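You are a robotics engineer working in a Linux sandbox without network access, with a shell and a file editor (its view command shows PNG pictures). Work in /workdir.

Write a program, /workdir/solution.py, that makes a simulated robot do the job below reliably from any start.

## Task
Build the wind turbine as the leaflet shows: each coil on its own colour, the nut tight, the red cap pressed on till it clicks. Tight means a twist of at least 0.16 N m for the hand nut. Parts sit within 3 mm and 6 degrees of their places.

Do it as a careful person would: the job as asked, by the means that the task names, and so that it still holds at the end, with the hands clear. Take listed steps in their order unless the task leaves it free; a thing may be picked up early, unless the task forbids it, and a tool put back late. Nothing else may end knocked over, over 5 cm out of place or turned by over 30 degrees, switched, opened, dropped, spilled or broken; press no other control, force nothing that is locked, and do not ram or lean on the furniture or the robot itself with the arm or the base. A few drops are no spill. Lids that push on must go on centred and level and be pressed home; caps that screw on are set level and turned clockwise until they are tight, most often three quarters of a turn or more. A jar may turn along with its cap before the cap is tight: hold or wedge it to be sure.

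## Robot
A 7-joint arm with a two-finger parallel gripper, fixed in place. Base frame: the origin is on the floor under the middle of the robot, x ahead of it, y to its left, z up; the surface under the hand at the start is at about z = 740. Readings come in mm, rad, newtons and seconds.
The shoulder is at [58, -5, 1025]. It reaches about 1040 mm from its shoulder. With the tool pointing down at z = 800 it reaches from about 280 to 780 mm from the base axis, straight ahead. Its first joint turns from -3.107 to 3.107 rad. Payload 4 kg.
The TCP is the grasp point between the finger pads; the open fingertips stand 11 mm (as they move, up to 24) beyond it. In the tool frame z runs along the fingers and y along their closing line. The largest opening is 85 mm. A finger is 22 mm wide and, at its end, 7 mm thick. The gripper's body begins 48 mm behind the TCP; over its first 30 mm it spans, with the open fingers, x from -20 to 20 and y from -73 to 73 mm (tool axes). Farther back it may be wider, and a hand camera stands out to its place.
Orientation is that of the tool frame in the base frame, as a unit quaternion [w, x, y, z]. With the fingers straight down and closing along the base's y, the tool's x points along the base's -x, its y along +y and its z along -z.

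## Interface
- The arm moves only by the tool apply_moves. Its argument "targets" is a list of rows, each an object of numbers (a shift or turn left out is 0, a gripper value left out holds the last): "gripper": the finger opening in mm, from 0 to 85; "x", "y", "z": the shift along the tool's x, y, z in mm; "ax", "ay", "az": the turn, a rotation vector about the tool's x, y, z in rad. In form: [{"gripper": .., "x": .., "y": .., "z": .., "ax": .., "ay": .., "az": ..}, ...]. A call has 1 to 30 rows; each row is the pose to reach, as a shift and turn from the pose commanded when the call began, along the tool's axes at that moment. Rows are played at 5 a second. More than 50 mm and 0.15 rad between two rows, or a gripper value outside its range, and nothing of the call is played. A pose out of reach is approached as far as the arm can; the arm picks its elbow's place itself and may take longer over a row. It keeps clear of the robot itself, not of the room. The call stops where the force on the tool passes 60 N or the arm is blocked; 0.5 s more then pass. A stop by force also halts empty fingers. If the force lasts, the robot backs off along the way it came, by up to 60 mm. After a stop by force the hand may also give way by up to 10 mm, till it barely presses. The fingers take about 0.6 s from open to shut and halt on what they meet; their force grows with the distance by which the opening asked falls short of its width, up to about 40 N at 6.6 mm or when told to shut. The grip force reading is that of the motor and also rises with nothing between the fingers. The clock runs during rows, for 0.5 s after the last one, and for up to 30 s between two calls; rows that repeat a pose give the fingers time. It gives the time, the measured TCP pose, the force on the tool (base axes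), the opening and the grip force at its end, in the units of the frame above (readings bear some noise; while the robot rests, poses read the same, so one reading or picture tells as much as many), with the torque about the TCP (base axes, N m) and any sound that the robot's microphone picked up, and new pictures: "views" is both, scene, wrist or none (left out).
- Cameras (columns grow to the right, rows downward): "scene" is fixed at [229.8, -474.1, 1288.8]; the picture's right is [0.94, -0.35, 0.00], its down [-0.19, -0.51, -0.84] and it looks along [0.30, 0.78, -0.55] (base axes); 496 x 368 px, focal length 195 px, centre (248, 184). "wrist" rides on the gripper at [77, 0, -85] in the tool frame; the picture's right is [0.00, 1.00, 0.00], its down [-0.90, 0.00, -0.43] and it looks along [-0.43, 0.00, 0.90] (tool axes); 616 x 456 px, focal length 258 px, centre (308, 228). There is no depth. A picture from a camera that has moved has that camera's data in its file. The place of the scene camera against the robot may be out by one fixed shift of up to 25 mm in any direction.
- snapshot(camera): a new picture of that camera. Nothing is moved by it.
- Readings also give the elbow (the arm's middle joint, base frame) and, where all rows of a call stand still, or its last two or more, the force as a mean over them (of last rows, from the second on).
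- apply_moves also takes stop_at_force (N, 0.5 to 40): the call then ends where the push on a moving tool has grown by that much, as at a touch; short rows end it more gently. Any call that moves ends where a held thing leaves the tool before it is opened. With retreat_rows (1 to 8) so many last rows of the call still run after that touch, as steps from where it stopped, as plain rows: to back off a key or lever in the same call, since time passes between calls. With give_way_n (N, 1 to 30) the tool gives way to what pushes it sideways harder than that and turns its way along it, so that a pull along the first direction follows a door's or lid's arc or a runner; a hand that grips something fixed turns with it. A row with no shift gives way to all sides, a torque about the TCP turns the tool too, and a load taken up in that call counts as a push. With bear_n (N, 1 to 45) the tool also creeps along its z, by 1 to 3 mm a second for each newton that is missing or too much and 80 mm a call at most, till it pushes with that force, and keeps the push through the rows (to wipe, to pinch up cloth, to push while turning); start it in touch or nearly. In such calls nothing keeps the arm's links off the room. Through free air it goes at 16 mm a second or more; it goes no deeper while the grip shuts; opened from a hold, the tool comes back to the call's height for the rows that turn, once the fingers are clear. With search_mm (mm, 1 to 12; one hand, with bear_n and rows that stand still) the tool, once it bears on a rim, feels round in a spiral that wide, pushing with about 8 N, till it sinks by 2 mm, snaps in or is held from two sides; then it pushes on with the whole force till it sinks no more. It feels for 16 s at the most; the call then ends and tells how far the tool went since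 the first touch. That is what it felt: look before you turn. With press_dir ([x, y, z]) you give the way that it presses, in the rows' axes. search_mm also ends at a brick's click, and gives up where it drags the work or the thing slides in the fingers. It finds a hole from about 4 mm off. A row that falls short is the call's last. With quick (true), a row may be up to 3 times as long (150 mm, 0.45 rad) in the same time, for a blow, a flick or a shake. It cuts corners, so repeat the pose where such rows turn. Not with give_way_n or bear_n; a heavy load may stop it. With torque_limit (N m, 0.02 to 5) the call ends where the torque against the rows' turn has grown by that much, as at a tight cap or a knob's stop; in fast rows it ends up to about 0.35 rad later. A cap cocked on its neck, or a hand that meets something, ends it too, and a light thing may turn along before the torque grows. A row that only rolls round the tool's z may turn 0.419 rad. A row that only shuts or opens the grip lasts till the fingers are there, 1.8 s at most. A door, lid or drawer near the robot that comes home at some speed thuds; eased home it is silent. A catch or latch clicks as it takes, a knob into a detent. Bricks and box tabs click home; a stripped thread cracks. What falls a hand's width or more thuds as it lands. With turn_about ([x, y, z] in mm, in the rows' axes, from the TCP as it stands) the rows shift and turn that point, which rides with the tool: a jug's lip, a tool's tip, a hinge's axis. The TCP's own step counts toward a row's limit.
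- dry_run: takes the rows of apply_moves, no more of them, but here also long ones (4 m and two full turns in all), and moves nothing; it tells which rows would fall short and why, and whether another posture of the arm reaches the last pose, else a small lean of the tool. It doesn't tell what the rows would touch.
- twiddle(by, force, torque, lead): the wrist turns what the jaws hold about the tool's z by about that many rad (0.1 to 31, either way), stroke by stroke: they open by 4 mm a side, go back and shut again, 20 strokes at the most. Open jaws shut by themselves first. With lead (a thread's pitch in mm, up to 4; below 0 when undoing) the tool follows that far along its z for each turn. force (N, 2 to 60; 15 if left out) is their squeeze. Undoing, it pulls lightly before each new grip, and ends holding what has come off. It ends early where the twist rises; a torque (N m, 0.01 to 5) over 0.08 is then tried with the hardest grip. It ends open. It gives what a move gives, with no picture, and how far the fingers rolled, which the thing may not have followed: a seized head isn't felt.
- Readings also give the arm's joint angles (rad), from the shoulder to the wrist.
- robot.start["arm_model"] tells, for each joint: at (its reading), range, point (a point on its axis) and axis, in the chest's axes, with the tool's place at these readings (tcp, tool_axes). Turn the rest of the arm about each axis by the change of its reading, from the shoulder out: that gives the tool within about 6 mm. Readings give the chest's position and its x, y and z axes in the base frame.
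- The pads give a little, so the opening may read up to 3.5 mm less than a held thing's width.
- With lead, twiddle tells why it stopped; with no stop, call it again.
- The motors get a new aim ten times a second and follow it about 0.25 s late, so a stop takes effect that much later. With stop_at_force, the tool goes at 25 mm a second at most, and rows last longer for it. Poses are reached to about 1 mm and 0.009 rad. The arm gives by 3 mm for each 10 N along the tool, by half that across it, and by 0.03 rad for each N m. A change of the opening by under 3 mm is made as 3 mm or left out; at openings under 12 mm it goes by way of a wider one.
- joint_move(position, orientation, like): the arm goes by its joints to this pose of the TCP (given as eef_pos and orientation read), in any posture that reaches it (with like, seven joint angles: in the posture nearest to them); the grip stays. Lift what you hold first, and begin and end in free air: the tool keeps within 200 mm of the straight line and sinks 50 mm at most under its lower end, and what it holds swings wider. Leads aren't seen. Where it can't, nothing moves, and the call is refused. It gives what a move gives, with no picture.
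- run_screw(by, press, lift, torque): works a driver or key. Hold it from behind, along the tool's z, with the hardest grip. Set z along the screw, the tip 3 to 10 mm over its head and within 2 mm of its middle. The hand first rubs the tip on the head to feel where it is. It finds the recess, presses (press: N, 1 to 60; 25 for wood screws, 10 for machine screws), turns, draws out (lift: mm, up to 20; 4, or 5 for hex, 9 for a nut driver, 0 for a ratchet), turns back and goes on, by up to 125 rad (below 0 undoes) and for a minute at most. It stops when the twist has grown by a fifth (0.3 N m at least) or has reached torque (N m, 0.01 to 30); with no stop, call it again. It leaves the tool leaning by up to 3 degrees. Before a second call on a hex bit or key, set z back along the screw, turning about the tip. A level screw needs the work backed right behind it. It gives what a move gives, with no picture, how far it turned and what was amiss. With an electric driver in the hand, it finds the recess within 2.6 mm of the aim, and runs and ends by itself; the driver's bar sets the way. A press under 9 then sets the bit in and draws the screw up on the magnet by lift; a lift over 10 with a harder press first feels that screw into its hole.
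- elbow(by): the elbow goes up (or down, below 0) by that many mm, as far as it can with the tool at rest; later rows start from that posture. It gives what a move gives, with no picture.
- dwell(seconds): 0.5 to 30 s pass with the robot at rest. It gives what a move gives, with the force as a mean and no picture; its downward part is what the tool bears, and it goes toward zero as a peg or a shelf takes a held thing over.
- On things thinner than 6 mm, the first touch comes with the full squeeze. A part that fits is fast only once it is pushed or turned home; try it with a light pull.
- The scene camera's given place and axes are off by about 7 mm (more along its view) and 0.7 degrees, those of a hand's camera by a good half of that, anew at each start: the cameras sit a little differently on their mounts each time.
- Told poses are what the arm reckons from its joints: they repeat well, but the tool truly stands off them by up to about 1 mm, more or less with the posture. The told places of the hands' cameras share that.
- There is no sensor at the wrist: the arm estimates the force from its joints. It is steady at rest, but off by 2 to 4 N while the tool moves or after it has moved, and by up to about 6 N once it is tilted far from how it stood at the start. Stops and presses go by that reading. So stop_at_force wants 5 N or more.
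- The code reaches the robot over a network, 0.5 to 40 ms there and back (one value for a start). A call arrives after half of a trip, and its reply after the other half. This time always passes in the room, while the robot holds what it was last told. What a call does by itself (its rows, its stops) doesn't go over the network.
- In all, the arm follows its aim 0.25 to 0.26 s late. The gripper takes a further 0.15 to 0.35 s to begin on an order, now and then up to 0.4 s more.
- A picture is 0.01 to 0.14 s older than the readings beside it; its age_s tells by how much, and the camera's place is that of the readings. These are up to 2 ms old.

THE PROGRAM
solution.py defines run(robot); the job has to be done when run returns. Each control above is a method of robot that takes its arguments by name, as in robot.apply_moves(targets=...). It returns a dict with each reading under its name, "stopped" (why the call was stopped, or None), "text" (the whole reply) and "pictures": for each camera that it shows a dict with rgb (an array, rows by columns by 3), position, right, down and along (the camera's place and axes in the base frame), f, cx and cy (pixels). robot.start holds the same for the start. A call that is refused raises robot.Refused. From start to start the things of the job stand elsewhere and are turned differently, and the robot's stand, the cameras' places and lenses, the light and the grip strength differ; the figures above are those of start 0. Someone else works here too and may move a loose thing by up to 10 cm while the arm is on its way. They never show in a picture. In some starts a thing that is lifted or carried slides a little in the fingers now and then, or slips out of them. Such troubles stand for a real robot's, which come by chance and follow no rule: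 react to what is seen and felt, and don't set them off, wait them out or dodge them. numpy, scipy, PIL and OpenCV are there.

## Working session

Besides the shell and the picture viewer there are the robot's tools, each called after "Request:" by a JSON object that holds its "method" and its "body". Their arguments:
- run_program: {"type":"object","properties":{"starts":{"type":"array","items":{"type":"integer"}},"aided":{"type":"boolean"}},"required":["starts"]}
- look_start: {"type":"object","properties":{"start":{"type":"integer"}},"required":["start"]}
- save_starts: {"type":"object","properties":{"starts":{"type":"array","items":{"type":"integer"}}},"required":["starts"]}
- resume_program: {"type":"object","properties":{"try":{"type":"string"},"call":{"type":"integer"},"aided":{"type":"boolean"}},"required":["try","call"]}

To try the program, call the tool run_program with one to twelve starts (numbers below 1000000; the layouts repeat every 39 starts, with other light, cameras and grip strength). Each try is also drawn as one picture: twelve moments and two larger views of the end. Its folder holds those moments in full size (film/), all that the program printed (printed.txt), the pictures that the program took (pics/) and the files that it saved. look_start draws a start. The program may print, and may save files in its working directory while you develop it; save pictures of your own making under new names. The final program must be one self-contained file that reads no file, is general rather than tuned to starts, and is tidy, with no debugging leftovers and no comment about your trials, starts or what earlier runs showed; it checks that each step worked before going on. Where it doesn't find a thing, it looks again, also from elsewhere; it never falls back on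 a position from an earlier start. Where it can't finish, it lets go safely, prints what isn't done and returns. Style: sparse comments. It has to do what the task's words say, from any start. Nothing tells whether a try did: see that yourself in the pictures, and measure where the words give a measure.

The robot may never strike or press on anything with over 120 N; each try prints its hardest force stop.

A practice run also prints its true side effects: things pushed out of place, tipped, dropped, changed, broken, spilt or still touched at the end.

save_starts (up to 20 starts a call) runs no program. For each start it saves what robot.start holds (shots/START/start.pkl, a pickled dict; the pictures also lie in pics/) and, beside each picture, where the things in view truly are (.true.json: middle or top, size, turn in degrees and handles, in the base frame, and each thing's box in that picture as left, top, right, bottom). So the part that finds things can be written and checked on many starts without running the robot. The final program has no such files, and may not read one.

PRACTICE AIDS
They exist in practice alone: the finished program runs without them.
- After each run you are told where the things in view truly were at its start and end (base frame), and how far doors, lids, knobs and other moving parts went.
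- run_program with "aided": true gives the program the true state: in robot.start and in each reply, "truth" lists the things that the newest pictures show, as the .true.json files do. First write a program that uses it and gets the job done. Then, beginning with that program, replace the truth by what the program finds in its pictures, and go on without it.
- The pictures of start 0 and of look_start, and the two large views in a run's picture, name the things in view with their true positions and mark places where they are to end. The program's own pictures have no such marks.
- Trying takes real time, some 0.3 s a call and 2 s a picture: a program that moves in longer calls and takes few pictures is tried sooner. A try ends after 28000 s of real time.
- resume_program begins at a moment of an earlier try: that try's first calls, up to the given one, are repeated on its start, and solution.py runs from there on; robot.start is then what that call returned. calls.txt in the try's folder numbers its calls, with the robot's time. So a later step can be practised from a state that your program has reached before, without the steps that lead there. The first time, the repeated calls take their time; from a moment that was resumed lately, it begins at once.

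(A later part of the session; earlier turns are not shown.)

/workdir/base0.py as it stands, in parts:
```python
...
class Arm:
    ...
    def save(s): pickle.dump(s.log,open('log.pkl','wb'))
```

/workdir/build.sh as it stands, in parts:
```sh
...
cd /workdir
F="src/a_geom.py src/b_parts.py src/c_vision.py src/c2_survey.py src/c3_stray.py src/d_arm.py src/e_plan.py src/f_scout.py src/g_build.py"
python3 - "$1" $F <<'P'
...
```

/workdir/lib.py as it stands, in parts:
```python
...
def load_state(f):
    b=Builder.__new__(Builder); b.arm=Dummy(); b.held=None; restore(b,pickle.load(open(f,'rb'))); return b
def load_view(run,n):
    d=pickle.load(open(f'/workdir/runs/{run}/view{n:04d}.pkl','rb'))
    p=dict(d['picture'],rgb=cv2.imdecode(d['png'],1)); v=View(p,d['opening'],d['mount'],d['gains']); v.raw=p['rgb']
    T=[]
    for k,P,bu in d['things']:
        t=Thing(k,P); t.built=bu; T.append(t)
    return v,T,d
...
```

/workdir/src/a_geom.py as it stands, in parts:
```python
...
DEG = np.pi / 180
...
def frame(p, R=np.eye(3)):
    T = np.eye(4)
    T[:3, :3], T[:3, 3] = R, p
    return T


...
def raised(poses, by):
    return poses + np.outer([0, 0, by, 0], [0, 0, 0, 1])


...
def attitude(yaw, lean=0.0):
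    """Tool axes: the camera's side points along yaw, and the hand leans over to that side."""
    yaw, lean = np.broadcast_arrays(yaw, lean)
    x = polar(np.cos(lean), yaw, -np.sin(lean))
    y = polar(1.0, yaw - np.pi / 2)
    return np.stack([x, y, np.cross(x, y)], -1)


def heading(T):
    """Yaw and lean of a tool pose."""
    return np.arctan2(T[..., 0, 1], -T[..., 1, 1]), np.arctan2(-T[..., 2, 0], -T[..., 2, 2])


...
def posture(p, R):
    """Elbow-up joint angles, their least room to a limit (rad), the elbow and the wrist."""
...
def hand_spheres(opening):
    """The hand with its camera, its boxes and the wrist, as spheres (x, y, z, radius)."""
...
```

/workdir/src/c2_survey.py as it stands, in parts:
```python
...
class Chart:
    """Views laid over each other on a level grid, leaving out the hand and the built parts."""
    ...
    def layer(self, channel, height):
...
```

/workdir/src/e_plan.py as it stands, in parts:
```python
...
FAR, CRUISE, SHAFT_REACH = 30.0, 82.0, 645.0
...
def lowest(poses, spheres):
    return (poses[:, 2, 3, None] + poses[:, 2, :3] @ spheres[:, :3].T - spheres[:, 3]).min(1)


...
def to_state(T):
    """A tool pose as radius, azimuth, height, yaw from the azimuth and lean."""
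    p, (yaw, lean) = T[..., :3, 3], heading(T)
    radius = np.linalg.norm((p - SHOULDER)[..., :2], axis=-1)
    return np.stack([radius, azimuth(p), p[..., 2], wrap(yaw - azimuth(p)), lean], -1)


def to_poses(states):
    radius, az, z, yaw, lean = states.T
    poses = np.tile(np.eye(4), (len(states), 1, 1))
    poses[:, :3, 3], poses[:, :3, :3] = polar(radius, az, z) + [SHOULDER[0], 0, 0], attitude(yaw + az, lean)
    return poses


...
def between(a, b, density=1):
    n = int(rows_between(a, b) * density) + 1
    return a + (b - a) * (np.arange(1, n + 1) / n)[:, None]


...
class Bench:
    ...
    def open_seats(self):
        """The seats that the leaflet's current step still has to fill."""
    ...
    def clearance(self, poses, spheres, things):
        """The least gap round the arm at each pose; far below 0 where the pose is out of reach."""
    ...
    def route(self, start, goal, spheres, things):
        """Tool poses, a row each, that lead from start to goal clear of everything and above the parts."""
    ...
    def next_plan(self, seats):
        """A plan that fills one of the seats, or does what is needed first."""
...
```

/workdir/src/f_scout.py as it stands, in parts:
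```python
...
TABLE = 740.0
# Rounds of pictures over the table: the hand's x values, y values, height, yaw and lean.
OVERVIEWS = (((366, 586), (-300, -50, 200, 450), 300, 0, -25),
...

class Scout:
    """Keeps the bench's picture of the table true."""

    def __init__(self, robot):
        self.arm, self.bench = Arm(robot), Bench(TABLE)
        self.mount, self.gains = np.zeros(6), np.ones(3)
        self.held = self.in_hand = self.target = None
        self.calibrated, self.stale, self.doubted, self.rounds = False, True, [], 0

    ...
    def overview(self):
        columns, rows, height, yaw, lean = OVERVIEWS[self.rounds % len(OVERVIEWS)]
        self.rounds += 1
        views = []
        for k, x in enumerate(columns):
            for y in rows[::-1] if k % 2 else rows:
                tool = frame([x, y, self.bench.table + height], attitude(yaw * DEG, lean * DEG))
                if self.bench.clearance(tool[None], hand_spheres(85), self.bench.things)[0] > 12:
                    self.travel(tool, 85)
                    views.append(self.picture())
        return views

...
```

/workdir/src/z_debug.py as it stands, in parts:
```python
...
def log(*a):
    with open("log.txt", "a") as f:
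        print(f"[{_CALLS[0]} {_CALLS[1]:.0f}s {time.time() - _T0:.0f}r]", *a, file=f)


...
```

Request:
{"method": "run_program", "body": {"starts": [0,2,3,7,10,18], "aided": true}}

```text
start 0: the program ran to its end; ended at 865 s after 370 calls; force stops 0; side effects: none; picture: runs/020_start0/film.png
truly, at the start (base frame, mm): turbine base middle [647.0, 150.0, 864.0], turned -90.0 degrees; red coil middle [494.0, 191.0, 748.0], turned 74.0 degrees; yellow coil middle [488.0, 40.0, 748.0], turned 64.0 degrees; blue coil middle [521.0, 354.0, 748.0], turned -26.0 degrees; red coil middle [417.0, 327.0, 748.0], turned -100.0 degrees; yellow coil middle [508.0, 114.0, 748.0], turned -76.0 degrees; blue coil middle [549.0, 424.0, 748.0], turned 11.0 degrees; ball bearing middle [429.0, 102.0, 746.0], turned -163.0 degrees; magnet disc middle [685.0, 368.0, 753.0], turned -92.0 degrees; wind scoop middle [413.0, 28.0, 775.0], turned -102.0 degrees; wind scoop middle [483.0, -151.0, 775.0], turned -83.0 degrees; wind scoop middle [396.0, -229.0, 775.0], turned 82.0 degrees; wind scoop middle [411.0, -59.0, 775.0], turned -10.0 degrees; wind scoop middle [605.0, -281.0, 775.0], turned 173.0 degrees; wind scoop middle [506.0, -246.0, 775.0], turned 24.0 degrees; pegged disc middle [668.0, -76.0, 751.0], turned -43.0 degrees
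truly, at the end (base frame, mm): turbine base middle [647.0, 150.0, 864.0], turned -90.0 degrees; red coil middle [494.0, 191.0, 748.0], turned 74.0 degrees; yellow coil middle [696.0, 151.0, 766.0], turned 24.0 degrees; blue coil middle [457.0, -366.0, 748.0], turned -31.0 degrees; red coil middle [417.0, 327.0, 748.0], turned -100.0 degrees; yellow coil middle [584.0, 150.0, 766.0], turned -86.0 degrees; blue coil middle [668.0, 199.0, 766.0], turned 21.0 degrees; ball bearing middle [429.0, 102.0, 746.0], turned -163.0 degrees; magnet disc middle [654.0, 375.0, 753.0], turned 17.0 degrees; wind scoop middle [413.0, 28.0, 775.0], turned -102.0 degrees; wind scoop middle [483.0, -151.0, 775.0], turned -83.0 degrees; wind scoop middle [396.0, -229.0, 775.0], turned 82.0 degrees; wind scoop middle [513.0, 403.0, 775.0], turned -121.0 degrees; wind scoop middle [605.0, -281.0, 775.0], turned 173.0 degrees; wind scoop middle [506.0, -246.0, 775.0], turned 24.0 degrees; pegged disc middle [668.0, -76.0, 751.0], turned -43.0 degrees
[]

start 2: the program ran to its end; ended at 856 s after 350 calls; force stops 0; side effects: none; picture: runs/020_start2/film.png
truly, at the start (base frame, mm): turbine base middle [647.0, 0.0, 864.0], turned -90.0 degrees; red coil middle [421.0, 74.0, 748.0], turned 37.0 degrees; yellow coil middle [547.0, 207.0, 748.0], turned -7.0 degrees; blue coil middle [424.0, -3.0, 748.0], turned 91.0 degrees; red coil middle [439.0, 309.0, 748.0], turned -29.0 degrees; yellow coil middle [450.0, -229.0, 748.0], turned -163.0 degrees; blue coil middle [514.0, 281.0, 748.0], turned -30.0 degrees; ball bearing middle [468.0, 209.0, 746.0], turned -113.0 degrees; magnet disc middle [692.0, 236.0, 753.0], turned -79.0 degrees; wind scoop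 middle [439.0, -105.0, 775.0], turned -168.0 degrees; wind scoop middle [434.0, -367.0, 775.0], turned -175.0 degrees; wind scoop middle [616.0, -456.0, 775.0], turned -54.0 degrees; wind scoop middle [511.0, -149.0, 775.0], turned -86.0 degrees; wind scoop middle [515.0, -268.0, 775.0], turned -96.0 degrees; wind scoop middle [462.0, -442.0, 775.0], turned 60.0 degrees; pegged disc middle [672.0, -251.0, 751.0], turned -50.0 degrees
truly, at the end (base frame, mm): 
[]

start 3: the program ran to its end; ended at 994 s after 438 calls; force stops 0; side effects: none; picture: runs/020_start3/film.png
truly, at the start (base frame, mm): turbine base middle [597.0, 150.0, 864.0], turned -90.0 degrees; red coil middle [365.0, 389.0, 748.0], turned 159.0 degrees; yellow coil middle [381.0, 308.0, 748.0], turned -52.0 degrees; blue coil middle [461.0, 226.0, 748.0], turned -79.0 degrees; red coil middle [431.0, 406.0, 748.0], turned -162.0 degrees; yellow coil middle [441.0, 105.0, 748.0], turned 20.0 degrees; blue coil middle [459.0, 302.0, 748.0], turned -79.0 degrees; ball bearing middle [348.0, 118.0, 746.0], turned 131.0 degrees; magnet disc middle [605.0, 360.0, 753.0], turned -73.0 degrees; wind scoop middle [375.0, 10.0, 775.0], turned -43.0 degrees; wind scoop middle [390.0, -92.0, 775.0], turned -78.0 degrees; wind scoop middle [437.0, -227.0, 775.0], turned 171.0 degrees; wind scoop middle [455.0, 24.0, 775.0], turned -105.0 degrees; wind scoop middle [459.0, -130.0, 775.0], turned -92.0 degrees; wind scoop middle [547.0, -262.0, 775.0], turned -162.0 degrees; pegged disc middle [609.0, -93.0, 751.0], turned -34.0 degrees
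truly, at the end (base frame, mm): turbine base middle [597.0, 150.0, 864.0], turned -90.0 degrees; magnet disc middle [590.0, 150.0, 793.0], turned -90.0 degrees; wind scoop middle [375.0, 10.0, 775.0], turned -43.0 degrees; wind scoop middle [390.0, -92.0, 775.0], turned -78.0 degrees; wind scoop middle [542.0, 165.0, 823.0], turned 151.0 degrees; wind scoop middle [627.0, 185.0, 823.0], turned 30.0 degrees; wind scoop middle [437.0, -386.0, 775.0], turned -29.0 degrees; wind scoop middle [602.0, 102.0, 823.0], turned -89.0 degrees; pegged disc middle [609.0, -93.0, 751.0], turned -34.0 degrees; cover disc middle [526.0, 600.0, 751.0], turned 11.0 degrees; ball bearing middle [479.0, 435.0, 746.0], turned 49.0 degrees; brass collar middle [403.0, 197.0, 746.0], turned -155.0 degrees; hand nut middle [581.0, -356.0, 747.0], turned -176.0 degrees; rain cap middle [652.0, -265.0, 750.0], turned 101.0 degrees
[]

start 7: the program ran to its end; ended at 888 s after 397 calls; force stops 0; side effects: none; picture: runs/020_start7/film.png
truly, at the start (base frame, mm): turbine base middle [597.0, 100.0, 864.0], turned -90.0 degrees; red coil middle [420.0, 88.0, 748.0], turned 49.0 degrees; yellow coil middle [422.0, -126.0, 748.0], turned 9.0 degrees; blue coil middle [419.0, 410.0, 748.0], turned -140.0 degrees; red coil middle [402.0, 208.0, 748.0], turned -27.0 degrees; yellow coil middle [352.0, 79.0, 748.0], turned 10.0 degrees; blue coil middle [389.0, 273.0, 748.0], turned 170.0 degrees; ball bearing middle [365.0, 337.0, 746.0], turned -2.0 degrees; magnet disc middle [619.0, 318.0, 753.0], turned -68.0 degrees; wind scoop middle [380.0, -62.0, 775.0], turned 5.0 degrees; wind scoop middle [387.0, -218.0, 775.0], turned 30.0 degrees; wind scoop middle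 [762.0, -329.0, 775.0], turned -74.0 degrees; wind scoop middle [461.0, -49.0, 775.0], turned -86.0 degrees; wind scoop middle [408.0, -337.0, 775.0], turned 146.0 degrees; wind scoop middle [584.0, -369.0, 775.0], turned 71.0 degrees; pegged disc middle [610.0, -110.0, 751.0], turned -50.0 degrees
truly, at the end (base frame, mm): turbine base middle [597.0, 100.0, 864.0], turned -90.0 degrees; ball bearing middle [365.0, 337.0, 746.0], turned -2.0 degrees; magnet disc middle [590.0, 100.0, 793.0], turned -90.0 degrees; wind scoop middle [380.0, -62.0, 775.0], turned 5.0 degrees; wind scoop middle [387.0, -218.0, 775.0], turned 30.0 degrees; wind scoop middle [762.0, -329.0, 775.0], turned -74.0 degrees; wind scoop middle [454.0, -467.0, 775.0], turned -89.0 degrees; wind scoop middle [602.0, 51.0, 823.0], turned -89.0 degrees; wind scoop middle [543.0, 115.0, 823.0], turned 150.0 degrees; pegged disc middle [610.0, -110.0, 751.0], turned -50.0 degrees; cover disc middle [515.0, 564.0, 751.0], turned -71.0 degrees; brass collar middle [450.0, 23.0, 746.0], turned -85.0 degrees; hand nut middle [524.0, -377.0, 747.0], turned -179.0 degrees; rain cap middle [691.0, -300.0, 750.0], turned 23.0 degrees
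[]

start 10: the program ran to its end; ended at 1069 s after 498 calls; force stops 0; side effects: none; picture: runs/020_start10/film.png
truly, at the start (base frame, mm): turbine base middle [547.0, 150.0, 864.0], turned -90.0 degrees; red coil middle [398.0, 531.0, 748.0], turned -107.0 degrees; yellow coil middle [382.0, 299.0, 748.0], turned -82.0 degrees; blue coil middle [354.0, 371.0, 748.0], turned -81.0 degrees; red coil middle [317.0, 230.0, 748.0], turned -61.0 degrees; yellow coil middle [366.0, 123.0, 748.0], turned -77.0 degrees; blue coil middle [296.0, 310.0, 748.0], turned -135.0 degrees; ball bearing middle [415.0, -7.0, 746.0], turned -10.0 degrees; magnet disc middle [569.0, 371.0, 753.0], turned -60.0 degrees; wind scoop middle [327.0, 11.0, 775.0], turned 143.0 degrees; wind scoop middle [318.0, -170.0, 775.0], turned -176.0 degrees; wind scoop middle [408.0, -309.0, 775.0], turned 98.0 degrees; wind scoop middle [329.0, -98.0, 775.0], turned 47.0 degrees; wind scoop middle [408.0, -77.0, 775.0], turned -92.0 degrees; wind scoop middle [415.0, -191.0, 775.0], turned -94.0 degrees; pegged disc middle [568.0, -95.0, 751.0], turned -33.0 degrees
truly, at the end (base frame, mm): turbine base middle [547.0, 150.0, 864.0], turned -90.0 degrees; ball bearing middle [415.0, -7.0, 746.0], turned -10.0 degrees; magnet disc middle [540.0, 149.0, 793.0], turned -90.0 degrees; wind scoop middle [502.0, 117.0, 888.0], turned -151.0 degrees; wind scoop middle [492.0, 165.0, 823.0], turned 150.0 degrees; wind scoop middle [529.0, 200.0, 888.0], turned 89.0 degrees; wind scoop middle [551.0, 101.0, 823.0], turned -90.0 degrees; wind scoop middle [530.0, -378.0, 775.0], turned 121.0 degrees; pegged disc middle [540.0, 151.0, 859.0], turned 29.0 degrees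; cover disc middle [543.0, 663.0, 751.0], turned 99.0 degrees; brass collar middle [401.0, 62.0, 746.0], turned -58.0 degrees; hand nut middle [626.0, -229.0, 747.0], turned -99.0 degrees; rain cap middle [445.0, -325.0, 750.0], turned -71.0 degrees
[]

start 18: the program ran to its end; ended at 762 s after 310 calls; force stops 0; side effects: none; picture: runs/020_start18/film.png
truly, at the start (base frame, mm): turbine base middle [589.0, -17.0, 864.0], turned -89.0 degrees; red coil middle [434.0, 207.0, 748.0], turned 167.0 degrees; yellow coil middle [425.0, 139.0, 748.0], turned -41.0 degrees; blue coil middle [298.0, 36.0, 748.0], turned 137.0 degrees; red coil middle [348.0, 178.0, 748.0], turned -173.0 degrees; yellow coil middle [406.0, -38.0, 748.0], turned 146.0 degrees; blue coil middle [424.0, 297.0, 748.0], turned 70.0 degrees; ball bearing middle [331.0, 349.0, 746.0], turned -63.0 degrees; magnet disc middle [571.0, 240.0, 753.0], turned -89.0 degrees; wind scoop middle [348.0, -116.0, 775.0], turned -94.0 degrees; wind scoop middle [339.0, -257.0, 775.0], turned -73.0 degrees; wind scoop middle [533.0, -489.0, 775.0], turned 8.0 degrees; wind scoop middle [412.0, -129.0, 775.0], turned -90.0 degrees; wind scoop middle [408.0, -298.0, 775.0], turned -91.0 degrees; wind scoop middle [429.0, -434.0, 775.0], turned -98.0 degrees; pegged disc middle [540.0, -248.0, 751.0], turned -180.0 degrees
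truly, at the end (base frame, mm): turbine base middle [589.0, -17.0, 864.0], turned -89.0 degrees; red coil middle [434.0, 207.0, 748.0], turned 167.0 degrees; yellow coil middle [425.0, 139.0, 748.0], turned -41.0 degrees; blue coil middle [298.0, 36.0, 748.0], turned 137.0 degrees; red coil middle [650.0, -145.0, 748.0], turned 101.0 degrees; yellow coil middle [406.0, -38.0, 748.0], turned 146.0 degrees; blue coil middle [649.0, 121.0, 748.0], turned -42.0 degrees; ball bearing middle [331.0, 349.0, 746.0], turned -63.0 degrees; magnet disc middle [571.0, 240.0, 753.0], turned -89.0 degrees; wind scoop middle [348.0, -116.0, 775.0], turned -94.0 degrees; wind scoop middle [339.0, -257.0, 775.0], turned -73.0 degrees; wind scoop middle [403.0, -180.0, 775.0], turned -90.0 degrees; wind scoop middle [408.0, -298.0, 775.0], turned -91.0 degrees; wind scoop middle [429.0, -434.0, 775.0], turned -98.0 degrees; pegged disc middle [540.0, -248.0, 751.0], turned -180.0 degrees; cover disc middle [492.0, 526.0, 751.0], turned 9.0 degrees
[]
```

```bash
cd /workdir && cat > ev2.sh <<'E'
#!/bin/bash
for r in "$@"; do echo "== $r"; grep -E "JOBS|DROP|TROUBLE|DOUBT|HEARD|PULL|rss|SURVEY|SUSPECT|stray|UPRIGHT|Error|placed|SHORT" $r/log.txt | grep -vE "rose to the torque" | sed -E 's/stopped in row/row/; s/the force on the tool changed.*/force/; s/; the commanded.*//; s/ [0-9]+s ([0-9]+r)\]/]/; s/np.str_//g; s/placed (.*) \[.*\]/placed \1/' | cut -c1-150; done
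E
chmod +x ev2.sh; ./ev2.sh runs/020_start{0,2,18}
```

```text
== runs/020_start0
[0] JOBS [('blue coil', 'lay'), ('scoop', 'lay'), ('cap', 'lay'), ('magnet disc', 'drop')]
[37] SURVEY missing {}
[37] ALL UPRIGHT; missing {}
[50] DROP blue coil lay [ 472.69 -361.04  773.01] -53
[85]    stray blue coil free 1.0 [ 457.79 -365.96  747.38] 1 -> 1.0 [ 457.63 -365.86  748.06] 0 275
[85] SURVEY missing {}
[85] ALL UPRIGHT; missing {}
[97] DROP scoop lay [526.96 309.93 785.2 ] -57
[132] SURVEY missing {'scoop': 1}
[132] SUSPECT scoop [543.   306.   768.68] 90
[143]    stray scoop free 0.83 [544.04 305.37 768.28] 90 -> 0.8 [543.92 305.48 768.7 ] 90 639
[143] SUSPECT scoop [667.63 101.71 792.94] 0
[143] SUSPECT scoop [540.   156.   746.36] 90
[143] SUSPECT scoop [622.63 191.71 792.94] 0
[143] SUSPECT scoop [613.63 140.71 792.94] 0
[162]    placed yellow coil 0.95 55
[178]    placed yellow coil 0.85 55
[194]    placed blue coil 0.95 55
[210]    placed scoop 0.74 125
[210] ALL UPRIGHT; missing {}
[225] DROP cap lay [ 589.37 -406.09  774.55] -47
[257]    stray cap free 0.93 [ 595.95 -373.47  751.23] 90 -> 0.92 [ 595.96 -373.48  751.06] 90 501
[257] SURVEY missing {}
[257] TROUBLE there is no free way for the arm
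[293]    stray cap free 0.94 [ 596.01 -373.38  751.11] 90 -> 0.93 [ 596.01 -373.39  751.06] 90 503
[293] SURVEY missing {}
[310]    placed cap 1.0 14
[310] ALL UPRIGHT; missing {}
[325] DROP magnet disc drop [653.86 366.26 835.11] 33
[369]    stray magnet disc free 0.98 [654.32 374.47 753.22] 0 -> 0.98 [654.33 374.46 753.06] 0 1139
[369] SURVEY missing {}
[369] ALL UPRIGHT; missing {}
[370] rss MB 379 cpu 256
== runs/020_start2
[0] JOBS [('yellow coil', 'lay'), ('scoop', 'lay'), ('cap', 'lay'), ('blue coil', 'plate')]
[38] SURVEY missing {}
[38] ALL UPRIGHT; missing {}
[51] DROP yellow coil lay [552.51 145.83 774.29] -52
[87]    stray yellow coil free 0.98 [566.14 130.38 748.01] 0 -> 0.99 [566.09 130.38 748.65] 0 275
[87] SURVEY missing {}
[87] ALL UPRIGHT; missing {}
[101] DROP scoop lay [480.35 422.26 787.28] -56
[136] SURVEY missing {'scoop': 1}
[136] SUSPECT scoop [465.   450.   769.28] 90
[148]    stray scoop free 0.86 [468.36 438.99 768.67] 90 -> 0.85 [468.38 438.92 769.3 ] 90 562
[148] SUSPECT scoop [504.   450.   746.95] 90
[148] SUSPECT scoop [597.   363.   769.28] 90
[148] SUSPECT scoop [ 471.   -396.    775.65] 0
[148] SUSPECT scoop [417.   435.   775.65] 0
[166]    placed scoop 0.82 115
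[166] ALL UPRIGHT; missing {}
[181] DROP cap lay [499.15  58.31 765.07] -58
[213]    stray cap free 0.96 [502.29  39.78 751.51] 86 -> 0.96 [502.27  39.8  751.65] 90 397
[213] SURVEY missing {}
[230]    placed cap 1.0 36
[230] ALL UPRIGHT; missing {}
[245] DROP blue coil plate [628.35 -51.95 840.79] 44
[269] SURVEY missing {'blue coil': 1}
[269] SUSPECT blue coil [638.8  -44.33 766.44] 0
[280]    stray blue coil free 0.92 [638.25 -43.32 765.95] 0 -> 0.9 [638.2  -43.37 766.44] 0 275
[280] SUSPECT blue coil [660.8   47.67 766.44] 0
[280] SUSPECT blue coil [598.8  -42.33 766.44] 0
[280] SUSPECT blue coil [658.8   27.67 766.44] 0
[280] SUSPECT blue coil [734.    -2.   748.65] 0
[288] SHORT row 5: the held thing left the tool
[288] TROUBLE the blue coil did not come up
[321] SURVEY missing {'blue coil': 1}
[321] SUSPECT blue coil [640.73 -44.5  766.06] 0
[331]    stray blue coil free 0.93 [639.57 -44.53 766.26] 1 -> 0.91 [639.54 -44.43 766.06] 0 275
[331] SUSPECT blue coil [618.73 -28.5  776.06] 90
[331] SUSPECT blue coil [664.73  55.5  766.06] 0
[331] SUSPECT blue coil [604.73 -52.5  766.06] 0
[331] SUSPECT blue coil [734.    -2.   748.65] 0
[349]    placed blue coil 1.0 55
[349] ALL UPRIGHT; missing {}
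[350] rss MB 390 cpu 330
== runs/020_start18
[0] JOBS [('red coil', 'lay'), ('scoop', 'lay'), ('bush', 'lay'), ('blue coil', 'plate')]
[38] SURVEY missing {}
[38] ALL UPRIGHT; missing {}
[51] DROP red coil lay [ 523.6  -394.72  771.36] -49
[76] SURVEY missing {'red coil': 1}
[76] SUSPECT red coil [ 526.   -412.    756.93] 90
[88]    stray red coil free 0.72 [ 526.83 -410.79  757.56] 90 -> 0.72 [ 526.77 -410.89  756.93] 90 316
[88] SUSPECT red coil [ 384.   -402.    746.93] 0
[88] SUSPECT red coil [602.23 -69.4  764.66] 0
[88] SUSPECT red coil [ 539.25 -250.25  751.93] 0
[88] SUSPECT red coil [552.23  32.6  774.66] 90
[105]    placed red coil 0.95 55
[105] ALL UPRIGHT; missing {}
[110] DOUBT scoop [ 399.58 -128.83  738.93] 72 3.6855593
[110] TROUBLE something has been moved
[154]    stray scoop free 0.89 [ 390.2  -180.42  774.3 ] 0 -> 0.89 [ 390.24 -180.44  773.93] 0 598
[154] SURVEY missing {'bush': 1}
[154] SUSPECT bush [270.   150.   749.73] 90
[164]    stray bush free 0.77 [270.55 141.74 745.68] 10 -> 0.77 [270.55 141.74 745.68] 10 255
[164] SUSPECT bush [510.3  -21.61 761.62] 0
[164] SUSPECT bush [646.3   -7.61 767.22] 90
[164] SUSPECT bush [544.3  -97.61 761.62] 0
[164] SUSPECT bush [530.   -90.   744.13] 0
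[180]    placed bush 0.89 64
[180] ALL UPRIGHT; missing {}
[192] DROP bush lay [467.48 370.49 766.18] -56
[215] SURVEY missing {'bush': 1}
[215] SUSPECT bush [480.   354.   749.73] 90
[226]    stray bush free 0.83 [480.04 354.01 750.15] 89 -> 0.84 [480.04 354.01 749.73] 90 256
[226] SUSPECT bush [532.26  -5.74 767.23] 90
[226] SUSPECT bush [491.49 529.28 749.13] 0
[226] SUSPECT bush [648.26  -7.74 767.23] 90
[226] SUSPECT bush [417.49 509.28 749.13] 0
[244]    placed bush 1.0 56
[244] ALL UPRIGHT; missing {}
[258] DROP blue coil plate [605.9  195.08 824.41] 24
[281] SURVEY missing {'blue coil': 1}
[281] SUSPECT blue coil [605.89 195.64 754.93] 0
[292]    stray blue coil free 0.98 [604.95 194.68 754.72] 0 -> 0.98 [604.89 194.64 754.93] 0 275
[292] SUSPECT blue coil [610.37  24.43 764.38] 0
[292] SUSPECT blue coil [569.89 239.64 754.93] 0
[292] SUSPECT blue coil [544.37 -63.57 764.38] 0
[292] SUSPECT blue coil [724.   142.   756.93] 90
[309]    placed blue coil 1.0 55
[309] ALL UPRIGHT; missing {}
[310] rss MB 394 cpu 238
```

```bash
cd /workdir && ./ev2.sh runs/020_start{3,7,10} | grep -v SUSPECT; grep -A12 "^\[257" runs/020_start0/log.txt | grep -v found | cut -c1-160 | head -20
```

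```text
== runs/020_start3
[0] JOBS [('red coil', 'lay'), ('scoop', 'lay'), ('bearing', 'lay'), ('yellow coil', 'plate')]
[38] SURVEY missing {}
[38] ALL UPRIGHT; missing {}
[51] DROP red coil lay [493.98 442.82 774.49] -55
[76] SURVEY missing {'red coil': 1}
[88]    stray red coil free 0.71 [512.58 428.91 758.1 ] 90 -> 0.7 [512.55 428.89 758.49] 90 305
[105]    placed red coil 1.0 43
[105] ALL UPRIGHT; missing {}
[120] DROP scoop lay [ 436.7  -350.69  796.3 ] -47
[155] SURVEY missing {'scoop': 1}
[165]    stray scoop free 0.85 [ 429.83 -363.79  768.25] 90 -> 0.83 [ 429.9  -363.72  769.13] 90 580
[184]    placed yellow coil 0.94 55
[200]    placed yellow coil 0.94 55
[216]    placed blue coil 0.95 55
[233]    placed blue coil 0.81 55
[250]    placed red coil 0.82 55
[266]    placed red coil 0.87 55
[283]    placed bearing 1.0 44
[303]    placed magnet disc 0.92 199
[320]    placed scoop 0.84 109
[336]    placed scoop 0.74 109
[352]    placed scoop 0.74 111
[369]    placed scoop 0.71 122
[369] ALL UPRIGHT; missing {}
[384] DROP bearing lay [438.24 319.85 768.51] -56
[407] SURVEY missing {'bearing': 1}
[419]    stray bearing free 0.69 [455.45 307.16 755.64] 90 -> 0.68 [455.47 307.17 755.49] 90 452
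[436]    placed bearing 1.0 46
[436] ALL UPRIGHT; missing {}
[436] ALL UPRIGHT; missing {}
[438] rss MB 368 cpu 316
== runs/020_start7
[0] JOBS [('red coil', 'lay'), ('scoop', 'lay'), ('nut', 'lay'), ('yellow coil', 'plate')]
[36] SURVEY missing {}
[36] ALL UPRIGHT; missing {}
[49] DROP red coil lay [464.7  355.28 774.51] -48
[74] SURVEY missing {'red coil': 1}
[86]    stray red coil free 0.77 [478.29 343.07 757.35] 90 -> 0.76 [478.31 343.07 757.34] 90 345
[102]    placed red coil 1.0 45
[102] ALL UPRIGHT; missing {}
[115] DROP scoop lay [ 457.12 -457.1   793.31] -48
[150] SURVEY missing {'scoop': 1}
[160]    stray scoop free 0.86 [ 450.53 -480.49  767.33] 90 -> 0.85 [ 450.54 -480.33  767.99] 90 589
[177]    placed yellow coil 0.85 55
[194]    placed yellow coil 0.98 55
[210]    placed blue coil 0.97 55
[226]    placed blue coil 0.86 55
[242]    placed red coil 0.98 55
[259]    placed red coil 0.69 55
[277]    placed bearing 0.98 43
[297]    placed magnet disc 0.92 198
[313]    placed scoop 0.93 107
[332]    placed scoop 0.86 110
[349]    placed scoop 0.77 128
[349] ALL UPRIGHT; missing {}
[363] DROP nut lay [ 514.17 -385.33  777.23] -50
[396]    stray nut free 0.84 [ 525.15 -377.73  745.42] 4 -> 0.81 [ 525.15 -377.7   746.34] 0 366
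[396] SURVEY missing {}
[396] ALL UPRIGHT; missing {}
[396] ALL UPRIGHT; missing {}
[397] rss MB 369 cpu 267
== runs/020_start10
[0] JOBS [('blue coil', 'lay'), ('scoop', 'lay'), ('cap', 'lay'), ('magnet disc', 'drop')]
[37] SURVEY missing {}
[37] ALL UPRIGHT; missing {}
[49] DROP blue coil lay [401.85 430.21 776.73] -55
[86]    stray blue coil free 1.0 [407.11 392.58 747.69] 0 -> 1.0 [407.12 392.52 748.23] 0 270
[86] SURVEY missing {}
[86] ALL UPRIGHT; missing {}
[98] DROP scoop lay [ 509.88 -413.33  792.98] -55
[132] SURVEY missing {'scoop': 2, 'blue coil': 1}
[143]    stray scoop free 0.89 [ 516.43 -400.27  768.09] 90 -> 0.86 [ 516.24 -400.38  768.88] 90 565
[155]    stray scoop free 0.86 [ 316.46 -158.15  775.4 ] 0 -> 0.87 [ 316.45 -158.19  775.23] 0 574
[167]    stray blue coil free 1.0 [294.92 310.34 747.7 ] 1 -> 1.0 [294.93 310.33 748.23] 0 275
[183]    placed yellow coil 0.95 55
[199]    placed yellow coil 0.91 55
[215]    placed blue coil 0.92 55
[231]    placed blue coil 0.85 55
[248]    placed red coil 0.78 55
[264]    placed red coil 0.78 55
[281]    placed bearing 1.0 44
[301]    placed magnet disc 0.92 199
[317]    placed scoop 0.8 107
[335]    placed scoop 0.73 101
[353]    placed scoop 0.73 107
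[372]    placed pegged disc 0.93 83
[388]    placed scoop 0.93 34
[404]    placed scoop 0.93 42
[420]    placed nut 0.97 70
[437]    placed scoop 0.81 114
[437] ALL UPRIGHT; missing {}
[449] DROP cap lay [ 434.4  -221.    771.59] -50
[479]    stray cap free 0.99 [ 435.66 -239.12  750.92] 91 -> 0.98 [ 435.64 -239.12  751.23] 90 399
[479] SURVEY missing {}
[496]    placed cap 1.0 32
[496] ALL UPRIGHT; missing {}
[496] ALL UPRIGHT; missing {}
[498] rss MB 369 cpu 295
[257 584s 845r]    pic [-0.13, -0.4, 0.4, -0.03, -0.09, 0.18] q [-0.4  0.9  0.5  1.3 -0.7  1.  -1.9] F [1.5 0.1 0.1]
[257 584s 849r]    stray cap free 0.93 [ 595.95 -373.47  751.23] 90 -> 0.92 [ 595.96 -373.48  751.06] 90 501
[257 584s 849r] SURVEY missing {}
[257 584s 849r] CHECKPOINT before blue coil
[257 584s 851r] plan cap 18 12.3 [35, -55]
[257 584s 860r] TROUBLE there is no free way for the arm
[260 609s 873r] travel 25 rows to [ 509.9   -48.18 1040.06   48.18  -20.  ]
[262 616s 877r]    pic [0.2, -0.86, 0.23, -0.48, -0.17, 0.17] q [-1.5  0.4 -0.7  1.5  0.   1.1  0.9] F [ 1.1  0.4 -1.4]
[263 618s 879r] travel 8 rows to [ 371.62  -23.81 1040.06   23.81  -20.  ]
[265 621s 881r]    pic [0.8, 0.45, -0.9, -0.16, 0.12, -0.2] q [-0.7 -0.  -0.1  2.  -0.2  0.9  0.7] F [ 0.2 -0.4 -1.1]
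[265 621s 881r] travel 7 rows to [ 349.28   13.24 1040.06  -13.24  -20.  ]
[267 624s 883r]    pic [0.89, 0.39, -1.07, 0.0, -0.11, -0.2] q [-0.4 -0.1 -0.7  2.   0.   0.9 -0.2] F [ 2.2  0.4 -1.4]
[268 627s 885r] travel 8 rows to [ 460.11   42.36 1040.06  -42.36  -20.  ]
[270 630s 887r]    pic [-0.53, 0.26, -1.09, -0.08, -0.08, 0.16] q [ 0.7  0.2 -0.3  1.7  0.4  1.1 -1.1] F [ 1.7 -0.2  0. ]
[270 630s 887r] travel 7 rows to [ 621.29   56.82 1040.06  -56.82  -20.  ]
[272 632s 890r]    pic [-1.1, -0.16, -1.34, -0.07, -0.1, 0.19] q [ 1.   0.7 -0.3  1.   0.5  1.4 -1.3] F [ 1.1 -0.1 -1.2]
[272 632s 890r] travel 9 rows to [ 640.08   28.97 1040.06  -28.97  -20.  ]
[274 635s 892r]    pic [-0.12, 0.45, -1.34, -0.12, 0.2, 0.09] q [ 0.5  0.6 -0.3  1.1  0.4  1.2 -0.8] F [ 1.  -0.3 -1.2]
```

```bash
cd /workdir && export OMP_NUM_THREADS=1 && grep -E "travel|SURVEY|DROP" runs/020_start10/log.txt | awk -F'[][ ]+' '$2>95 && $2<133' | cut -c1-120; cat > t13.py <<'E'
from lib import *
run=sys.argv[1]; a,b=int(sys.argv[2]),int(sys.argv[3])
ns=[n for n in sorted(int(f[-8:-4]) for f in glob.glob(f'runs/{run}/view*.pkl')) if a<=n<=b]
V=[load_view(run,n)[0] for n in ns]; V=[v for v in V if abs(v.tool[2,3]-1040)<5 and abs(heading(v.tool)[0])<0.05]
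print(len(V),[v.tool[:2,3].round().tolist() for v in V])
ch=Chart(V,740); im=np.nan_to_num(ch.layer('light',10)).clip(0,255).astype(np.uint8)
Image.fromarray(im[::-1,::-1]).save('v/a.png')
E
python3 t13.py 020_start10 99 132
```

```text
[98 248s 251r] DROP scoop lay [ 509.88 -413.33  792.98] -55
[101 261s 259r] travel 8 rows to [ 495.78  -41.73 1040.23   41.73  -22.  ]
[103 263s 262r] travel 7 rows to [ 386.01  -16.56 1040.23   16.56  -22.  ]
[105 266s 264r] travel 7 rows to [ 386.01   16.56 1040.23  -16.56  -22.  ]
[107 269s 267r] travel 7 rows to [ 495.78   41.73 1040.23  -41.73  -22.  ]
[110 274s 270r] travel 5 rows to [ 622.01   53.5  1040.23  -53.5   -22.  ]
[112 276s 273r] travel 4 rows to [ 693.11   46.17 1040.23  -46.17  -22.  ]
[114 278s 275r] travel 5 rows to [ 582.49   34.51 1040.23  -34.51  -22.  ]
[116 281s 278r] travel 7 rows to [ 492.44   12.91 1040.23  -12.91  -22.  ]
[118 283s 280r] travel 7 rows to [ 492.44  -12.91 1040.23   12.91  -22.  ]
[120 286s 282r] travel 7 rows to [ 582.49  -34.51 1040.23   34.51  -22.  ]
[122 289s 284r] travel 4 rows to [ 684.76  -28.81 1040.23   28.81  -22.  ]
[124 291s 286r] travel 7 rows to [ 610.    -10.39 1040.23   10.39  -22.  ]
[126 294s 288r] travel 7 rows to [ 610.     10.39 1040.23  -10.39  -22.  ]
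[128 296s 291r] travel 7 rows to [ 684.76   28.81 1040.23  -28.81  -22.  ]
[130 299s 293r] travel 8 rows to [ 435.86   20.15 1040.07  -20.15  -22.  ]
[132 302s 312r] SURVEY missing {'scoop': 2, 'blue coil': 1}
[132 302s 627r] travel 20 rows to [605.92 -41.19 873.86 135.    15.  ]
15 [[430.0, -330.0], [431.0, -110.0], [431.0, 110.0], [431.0, 331.0], [430.0, 500.0], [540.0, 500.0], [540.0, 330.0], [540.0, 110.0], [540.0, -110.0], [540.0, -330.0], [660.0, -329.0], [660.0, -110.0], [660.0, 110.0], [660.0, 330.0], [470.0, 150.0]]
```

View /workdir/v/a.png

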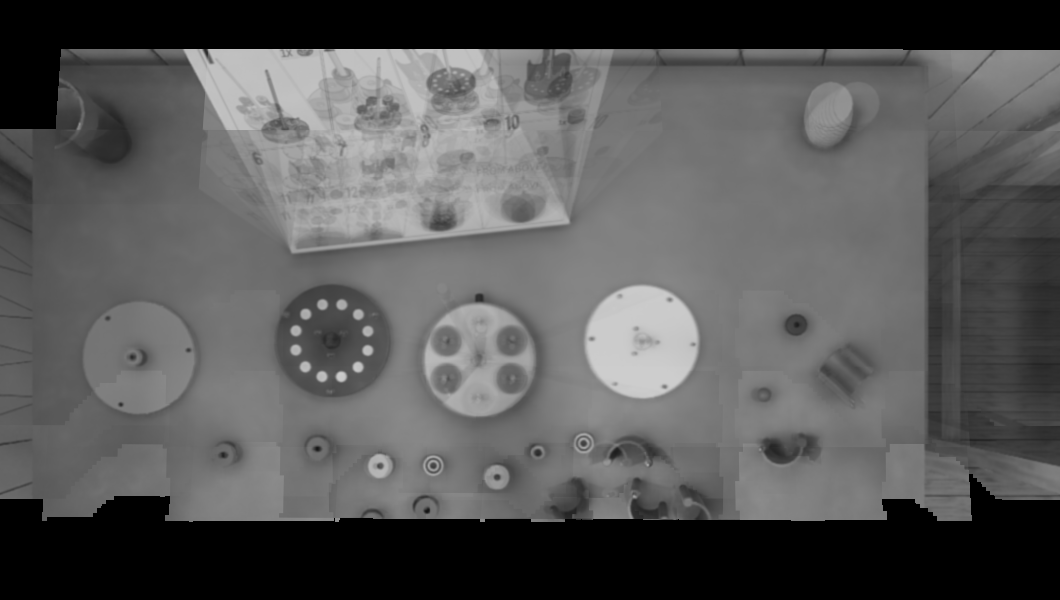

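```bash
cd /workdir && export OMP_NUM_THREADS=1 && python3 - <<'E'
p='src/f_scout.py'; s=open(p).read()
old=s[s.index("# Rounds of pictures"):s.index("class Scout")]
s=s.replace(old,'''# Rounds of pictures over the table: the hand's x values and y values.
OVERVIEWS = (((366, 586), (-300, -50, 200, 450)), ((358, 620), (-380, -150, 80, 310, 520)),
             ((374, 520, 660), (-330, -110, 110, 330, 500)))


''')
s=s.replace("columns, rows, height, yaw, lean = OVERVIEWS","columns, rows = OVERVIEWS")
s=s.replace("tool = frame([x, y, self.bench.table + height], attitude(yaw * DEG, lean * DEG))","tool = frame([x, y, self.bench.table + 300], attitude(0, -25 * DEG))")
open(p,'w').write(s)
E
ls states | grep "^58[34]\." ; cat > t14.py <<'E'
from lib import *
f=[f for f in glob.glob('states/58[34].*') if pickle.load(open(f,'rb'))['calls']==257][0]
b=load_state(f); B=b.bench
plan=B.next_plan(B.open_seats()); goal=raised(plan.tool,CRUISE); sp=hand_spheres(85)
print(to_state(b.arm.aim)/[1,DEG,1,DEG,DEG],to_state(goal)/[1,DEG,1,DEG,DEG])
ends=np.array([b.arm.aim,goal]); print(B.clearance(ends,sp,B.things),lowest(ends,sp),posture(ends[:,:3,3],ends[:,:3,:3])[:2])
for d in (0,20,40,80,120,160,200): 
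    e=raised(ends,d); print(d,B.clearance(e,sp,B.things),posture(e[:,:3,3],e[:,:3,:3])[1])
E
python3 t14.py
```

```text
583.0_568_101_807.pkl
583.6_596_-348_856.pkl
583.7_619_48_834.pkl
584.0_610_56_936.pkl
plan cap 18 12.3 [35, -55]
[ 639.43  -32.96  856.12 -136.82   15.01] [655.75 -36.03 849.39 -66.36  35.  ]
[30. 30.] [842.63 826.8 ] (array([[-0.67,  0.83, -0.  ,  1.26, -0.25,  0.9 , -2.15],
       [-0.89,  1.26, -0.  ,  0.49, -0.57,  1.67, -0.82]]), array([0.6 , 0.19]))
0 [30. 30.] [0.6  0.19]
20 [30. 30.] [0.64 0.16]
40 [30. 30.] [0.69 0.12]
80 [30. 30.] [0.71 0.01]
120 [ 30. -99.] [ 0.69 -0.3 ]
160 [ 30. -99.] [ 0.66 -0.3 ]
200 [ 30. -99.] [ 0.55 -0.3 ]
```

```bash
cd /workdir && export OMP_NUM_THREADS=1 && cat >> t14.py <<'E'
S=between(*to_state(ends),3); P=to_poses(S)
print(B.clearance(P,sp,B.things),posture(P[:,:3,3],P[:,:3,:3])[1],lowest(P,sp))
print(len(B.route(b.arm.aim,goal,sp,B.things)))
E
python3 t14.py 2>&1 | tail -12; grep -B8 "^\[257.*stray" runs/020_start0/log.txt | cut -c1-200; tail -n +255 runs/020_start0/replies.txt | head -5 | cut -c1-100,330-520
```

```text
80 [30. 30.] [0.71 0.01]
120 [ 30. -99.] [ 0.69 -0.3 ]
160 [ 30. -99.] [ 0.66 -0.3 ]
200 [ 30. -99.] [ 0.55 -0.3 ]
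[ 30.  30.  30.  30.  30.  30.  30.  30.  30.  30.  30.  30.  30.  30.  30.  30.  30.  30.  30.  30.  30.  30.  30.  30.  30.  30.  30. -99. -99. -99.] [ 0.6   0.61  0.62  0.63  0.64  0.66  0.68  0.7   0.72  0.74  0.77  0.8   0.78  0.75  0.72  0.69  0.65  0.61  0.57  0.53  0.48  0.43  0.37  0.3   0.23  0.14  0.03 -0.16 -0.3  -0.3 ] [842.36 842.08 841.81 841.53 841.25 840.98 840.7  840.43 840.16 839.89 839.62 839.35 839.08 838.82 838.55 838.29 838.03 837.77 837.51 837.25 836.99 836.74 836.48 836.23 835.98 835.73 835.48 835.23 834.98 834.74]
Traceback (most recent call last):
  File "/workdir/t14.py", line 11, in <module>
    print(len(B.route(b.arm.aim,goal,sp,B.things)))
              ~~~~~~~^^^^^^^^^^^^^^^^^^^^^^^^^^^^
  File "<string>", line 1244, in route
  File "<string>", line 1109, in connect
lib.Trouble: there is no free way for the arm
[249 570s 834r] travel 10 rows to [632.94 -36.08 856.06  71.29   5.  ]
[251 573s 837r]    pic [-0.74, -0.48, -0.11, -0.14, -0.14, -0.04] q [-0.7  1.  -0.2  0.9  0.3  1.3  1.1] F [ 2.1 -1.  -0.2]
[251 573s 837r] travel 11 rows to [644.55 -40.99 856.06   6.2  -25.  ]
[253 577s 840r]    pic [-0.7, -0.38, 0.11, -0.23, 0.03, -0.08] q [-0.8  0.7 -0.   1.6 -0.1  0.4  0.2] F [ 1.5 -0.2  0.1]
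[253 577s 840r] travel 11 rows to [639.38 -32.95 856.06 -71.84   5.  ]
[255 580s 843r]    pic [-0.25, -0.54, 0.3, -0.02, 0.05, 0.02] q [-0.5  1.   0.4  0.9 -0.4  1.3 -1. ] F [ 1.9  0.1 -0.1]
[255 580s 843r] travel 10 rows to [ 639.38  -32.95  856.06 -136.84   15.  ]
[257 584s 845r]    pic [-0.13, -0.4, 0.4, -0.03, -0.09, 0.18] q [-0.4  0.9  0.5  1.3 -0.7  1.  -1.9] F [1.5 0.1 0.1]
[257 584s 849r]    stray cap free 0.93 [ 595.95 -373.47  751.23] 90 -> 0.92 [ 595.96 -373.48  751.06] 90 501
255 apply_moves {'targets': 1, 'views': 'wrist'} clock: 580.3 | eef_pos: [595.8, -348.3, 856.0] | or32, -1.026] | elbow: [370.9, -166.1, 1254.0] | joints allow a turn about the tool's z of: [2.269, -4.538] | chest position: [0.0, -0.0, 1024.8] | chest axes: [[1.0, 0.0, 0.0], [0.0, 1.0, 0.0]
256 apply_moves {'targets': 10} clock: 582.9 | eef_pos: [595.8, -347.9, 856.2] | orientation: [0.131joints allow a turn about the tool's z of: [1.396, -5.934] | chest position: [0.0, -0.0, 1024.8] | chest axes: [[1.0, 0.0, 0.0], [0.0, 1.0, 0.0], [0.0, 0.0, 1.0]]
257 apply_moves {'targets': 1, 'views': 'wrist'} clock: 583.6 | eef_pos: [595.8, -347.8, 856.3] | or.023, -1.854] | elbow: [353.0, -133.8, 1296.0] | joints allow a turn about the tool's z of: [1.396, -5.934] | chest position: [0.0, -0.0, 1024.8] | chest axes: [[1.0, 0.0, 0.0], [0.0, 1.0, 0.
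258 apply_moves {'targets': 30, 'stop_at_force': 15} clock: 605.3 | eef_pos: [595.6, -347.3, 1002.0]2, -119.1, 1334.9] | joints allow a turn about the tool's z of: [1.222, -5.76] | chest position: [0.0, -0.0, 1024.8] | chest axes: [[1.0, 0.0, 0.0], [0.0, 1.0, 0.0], [0.0, 0.0, 1.0]]
259 apply_moves {'targets': 7, 'stop_at_force': 15} clock: 607.2 | eef_pos: [596.3, -348.0, 1036.0] , -120.9, 1338.1] | joints allow a turn about the tool's z of: [1.047, -5.585] | chest position: [0.0, -0.0, 1024.8] | chest axes: [[1.0, 0.0, 0.0], [0.0, 1.0, 0.0], [0.0, 0.0, 1.0]]
```

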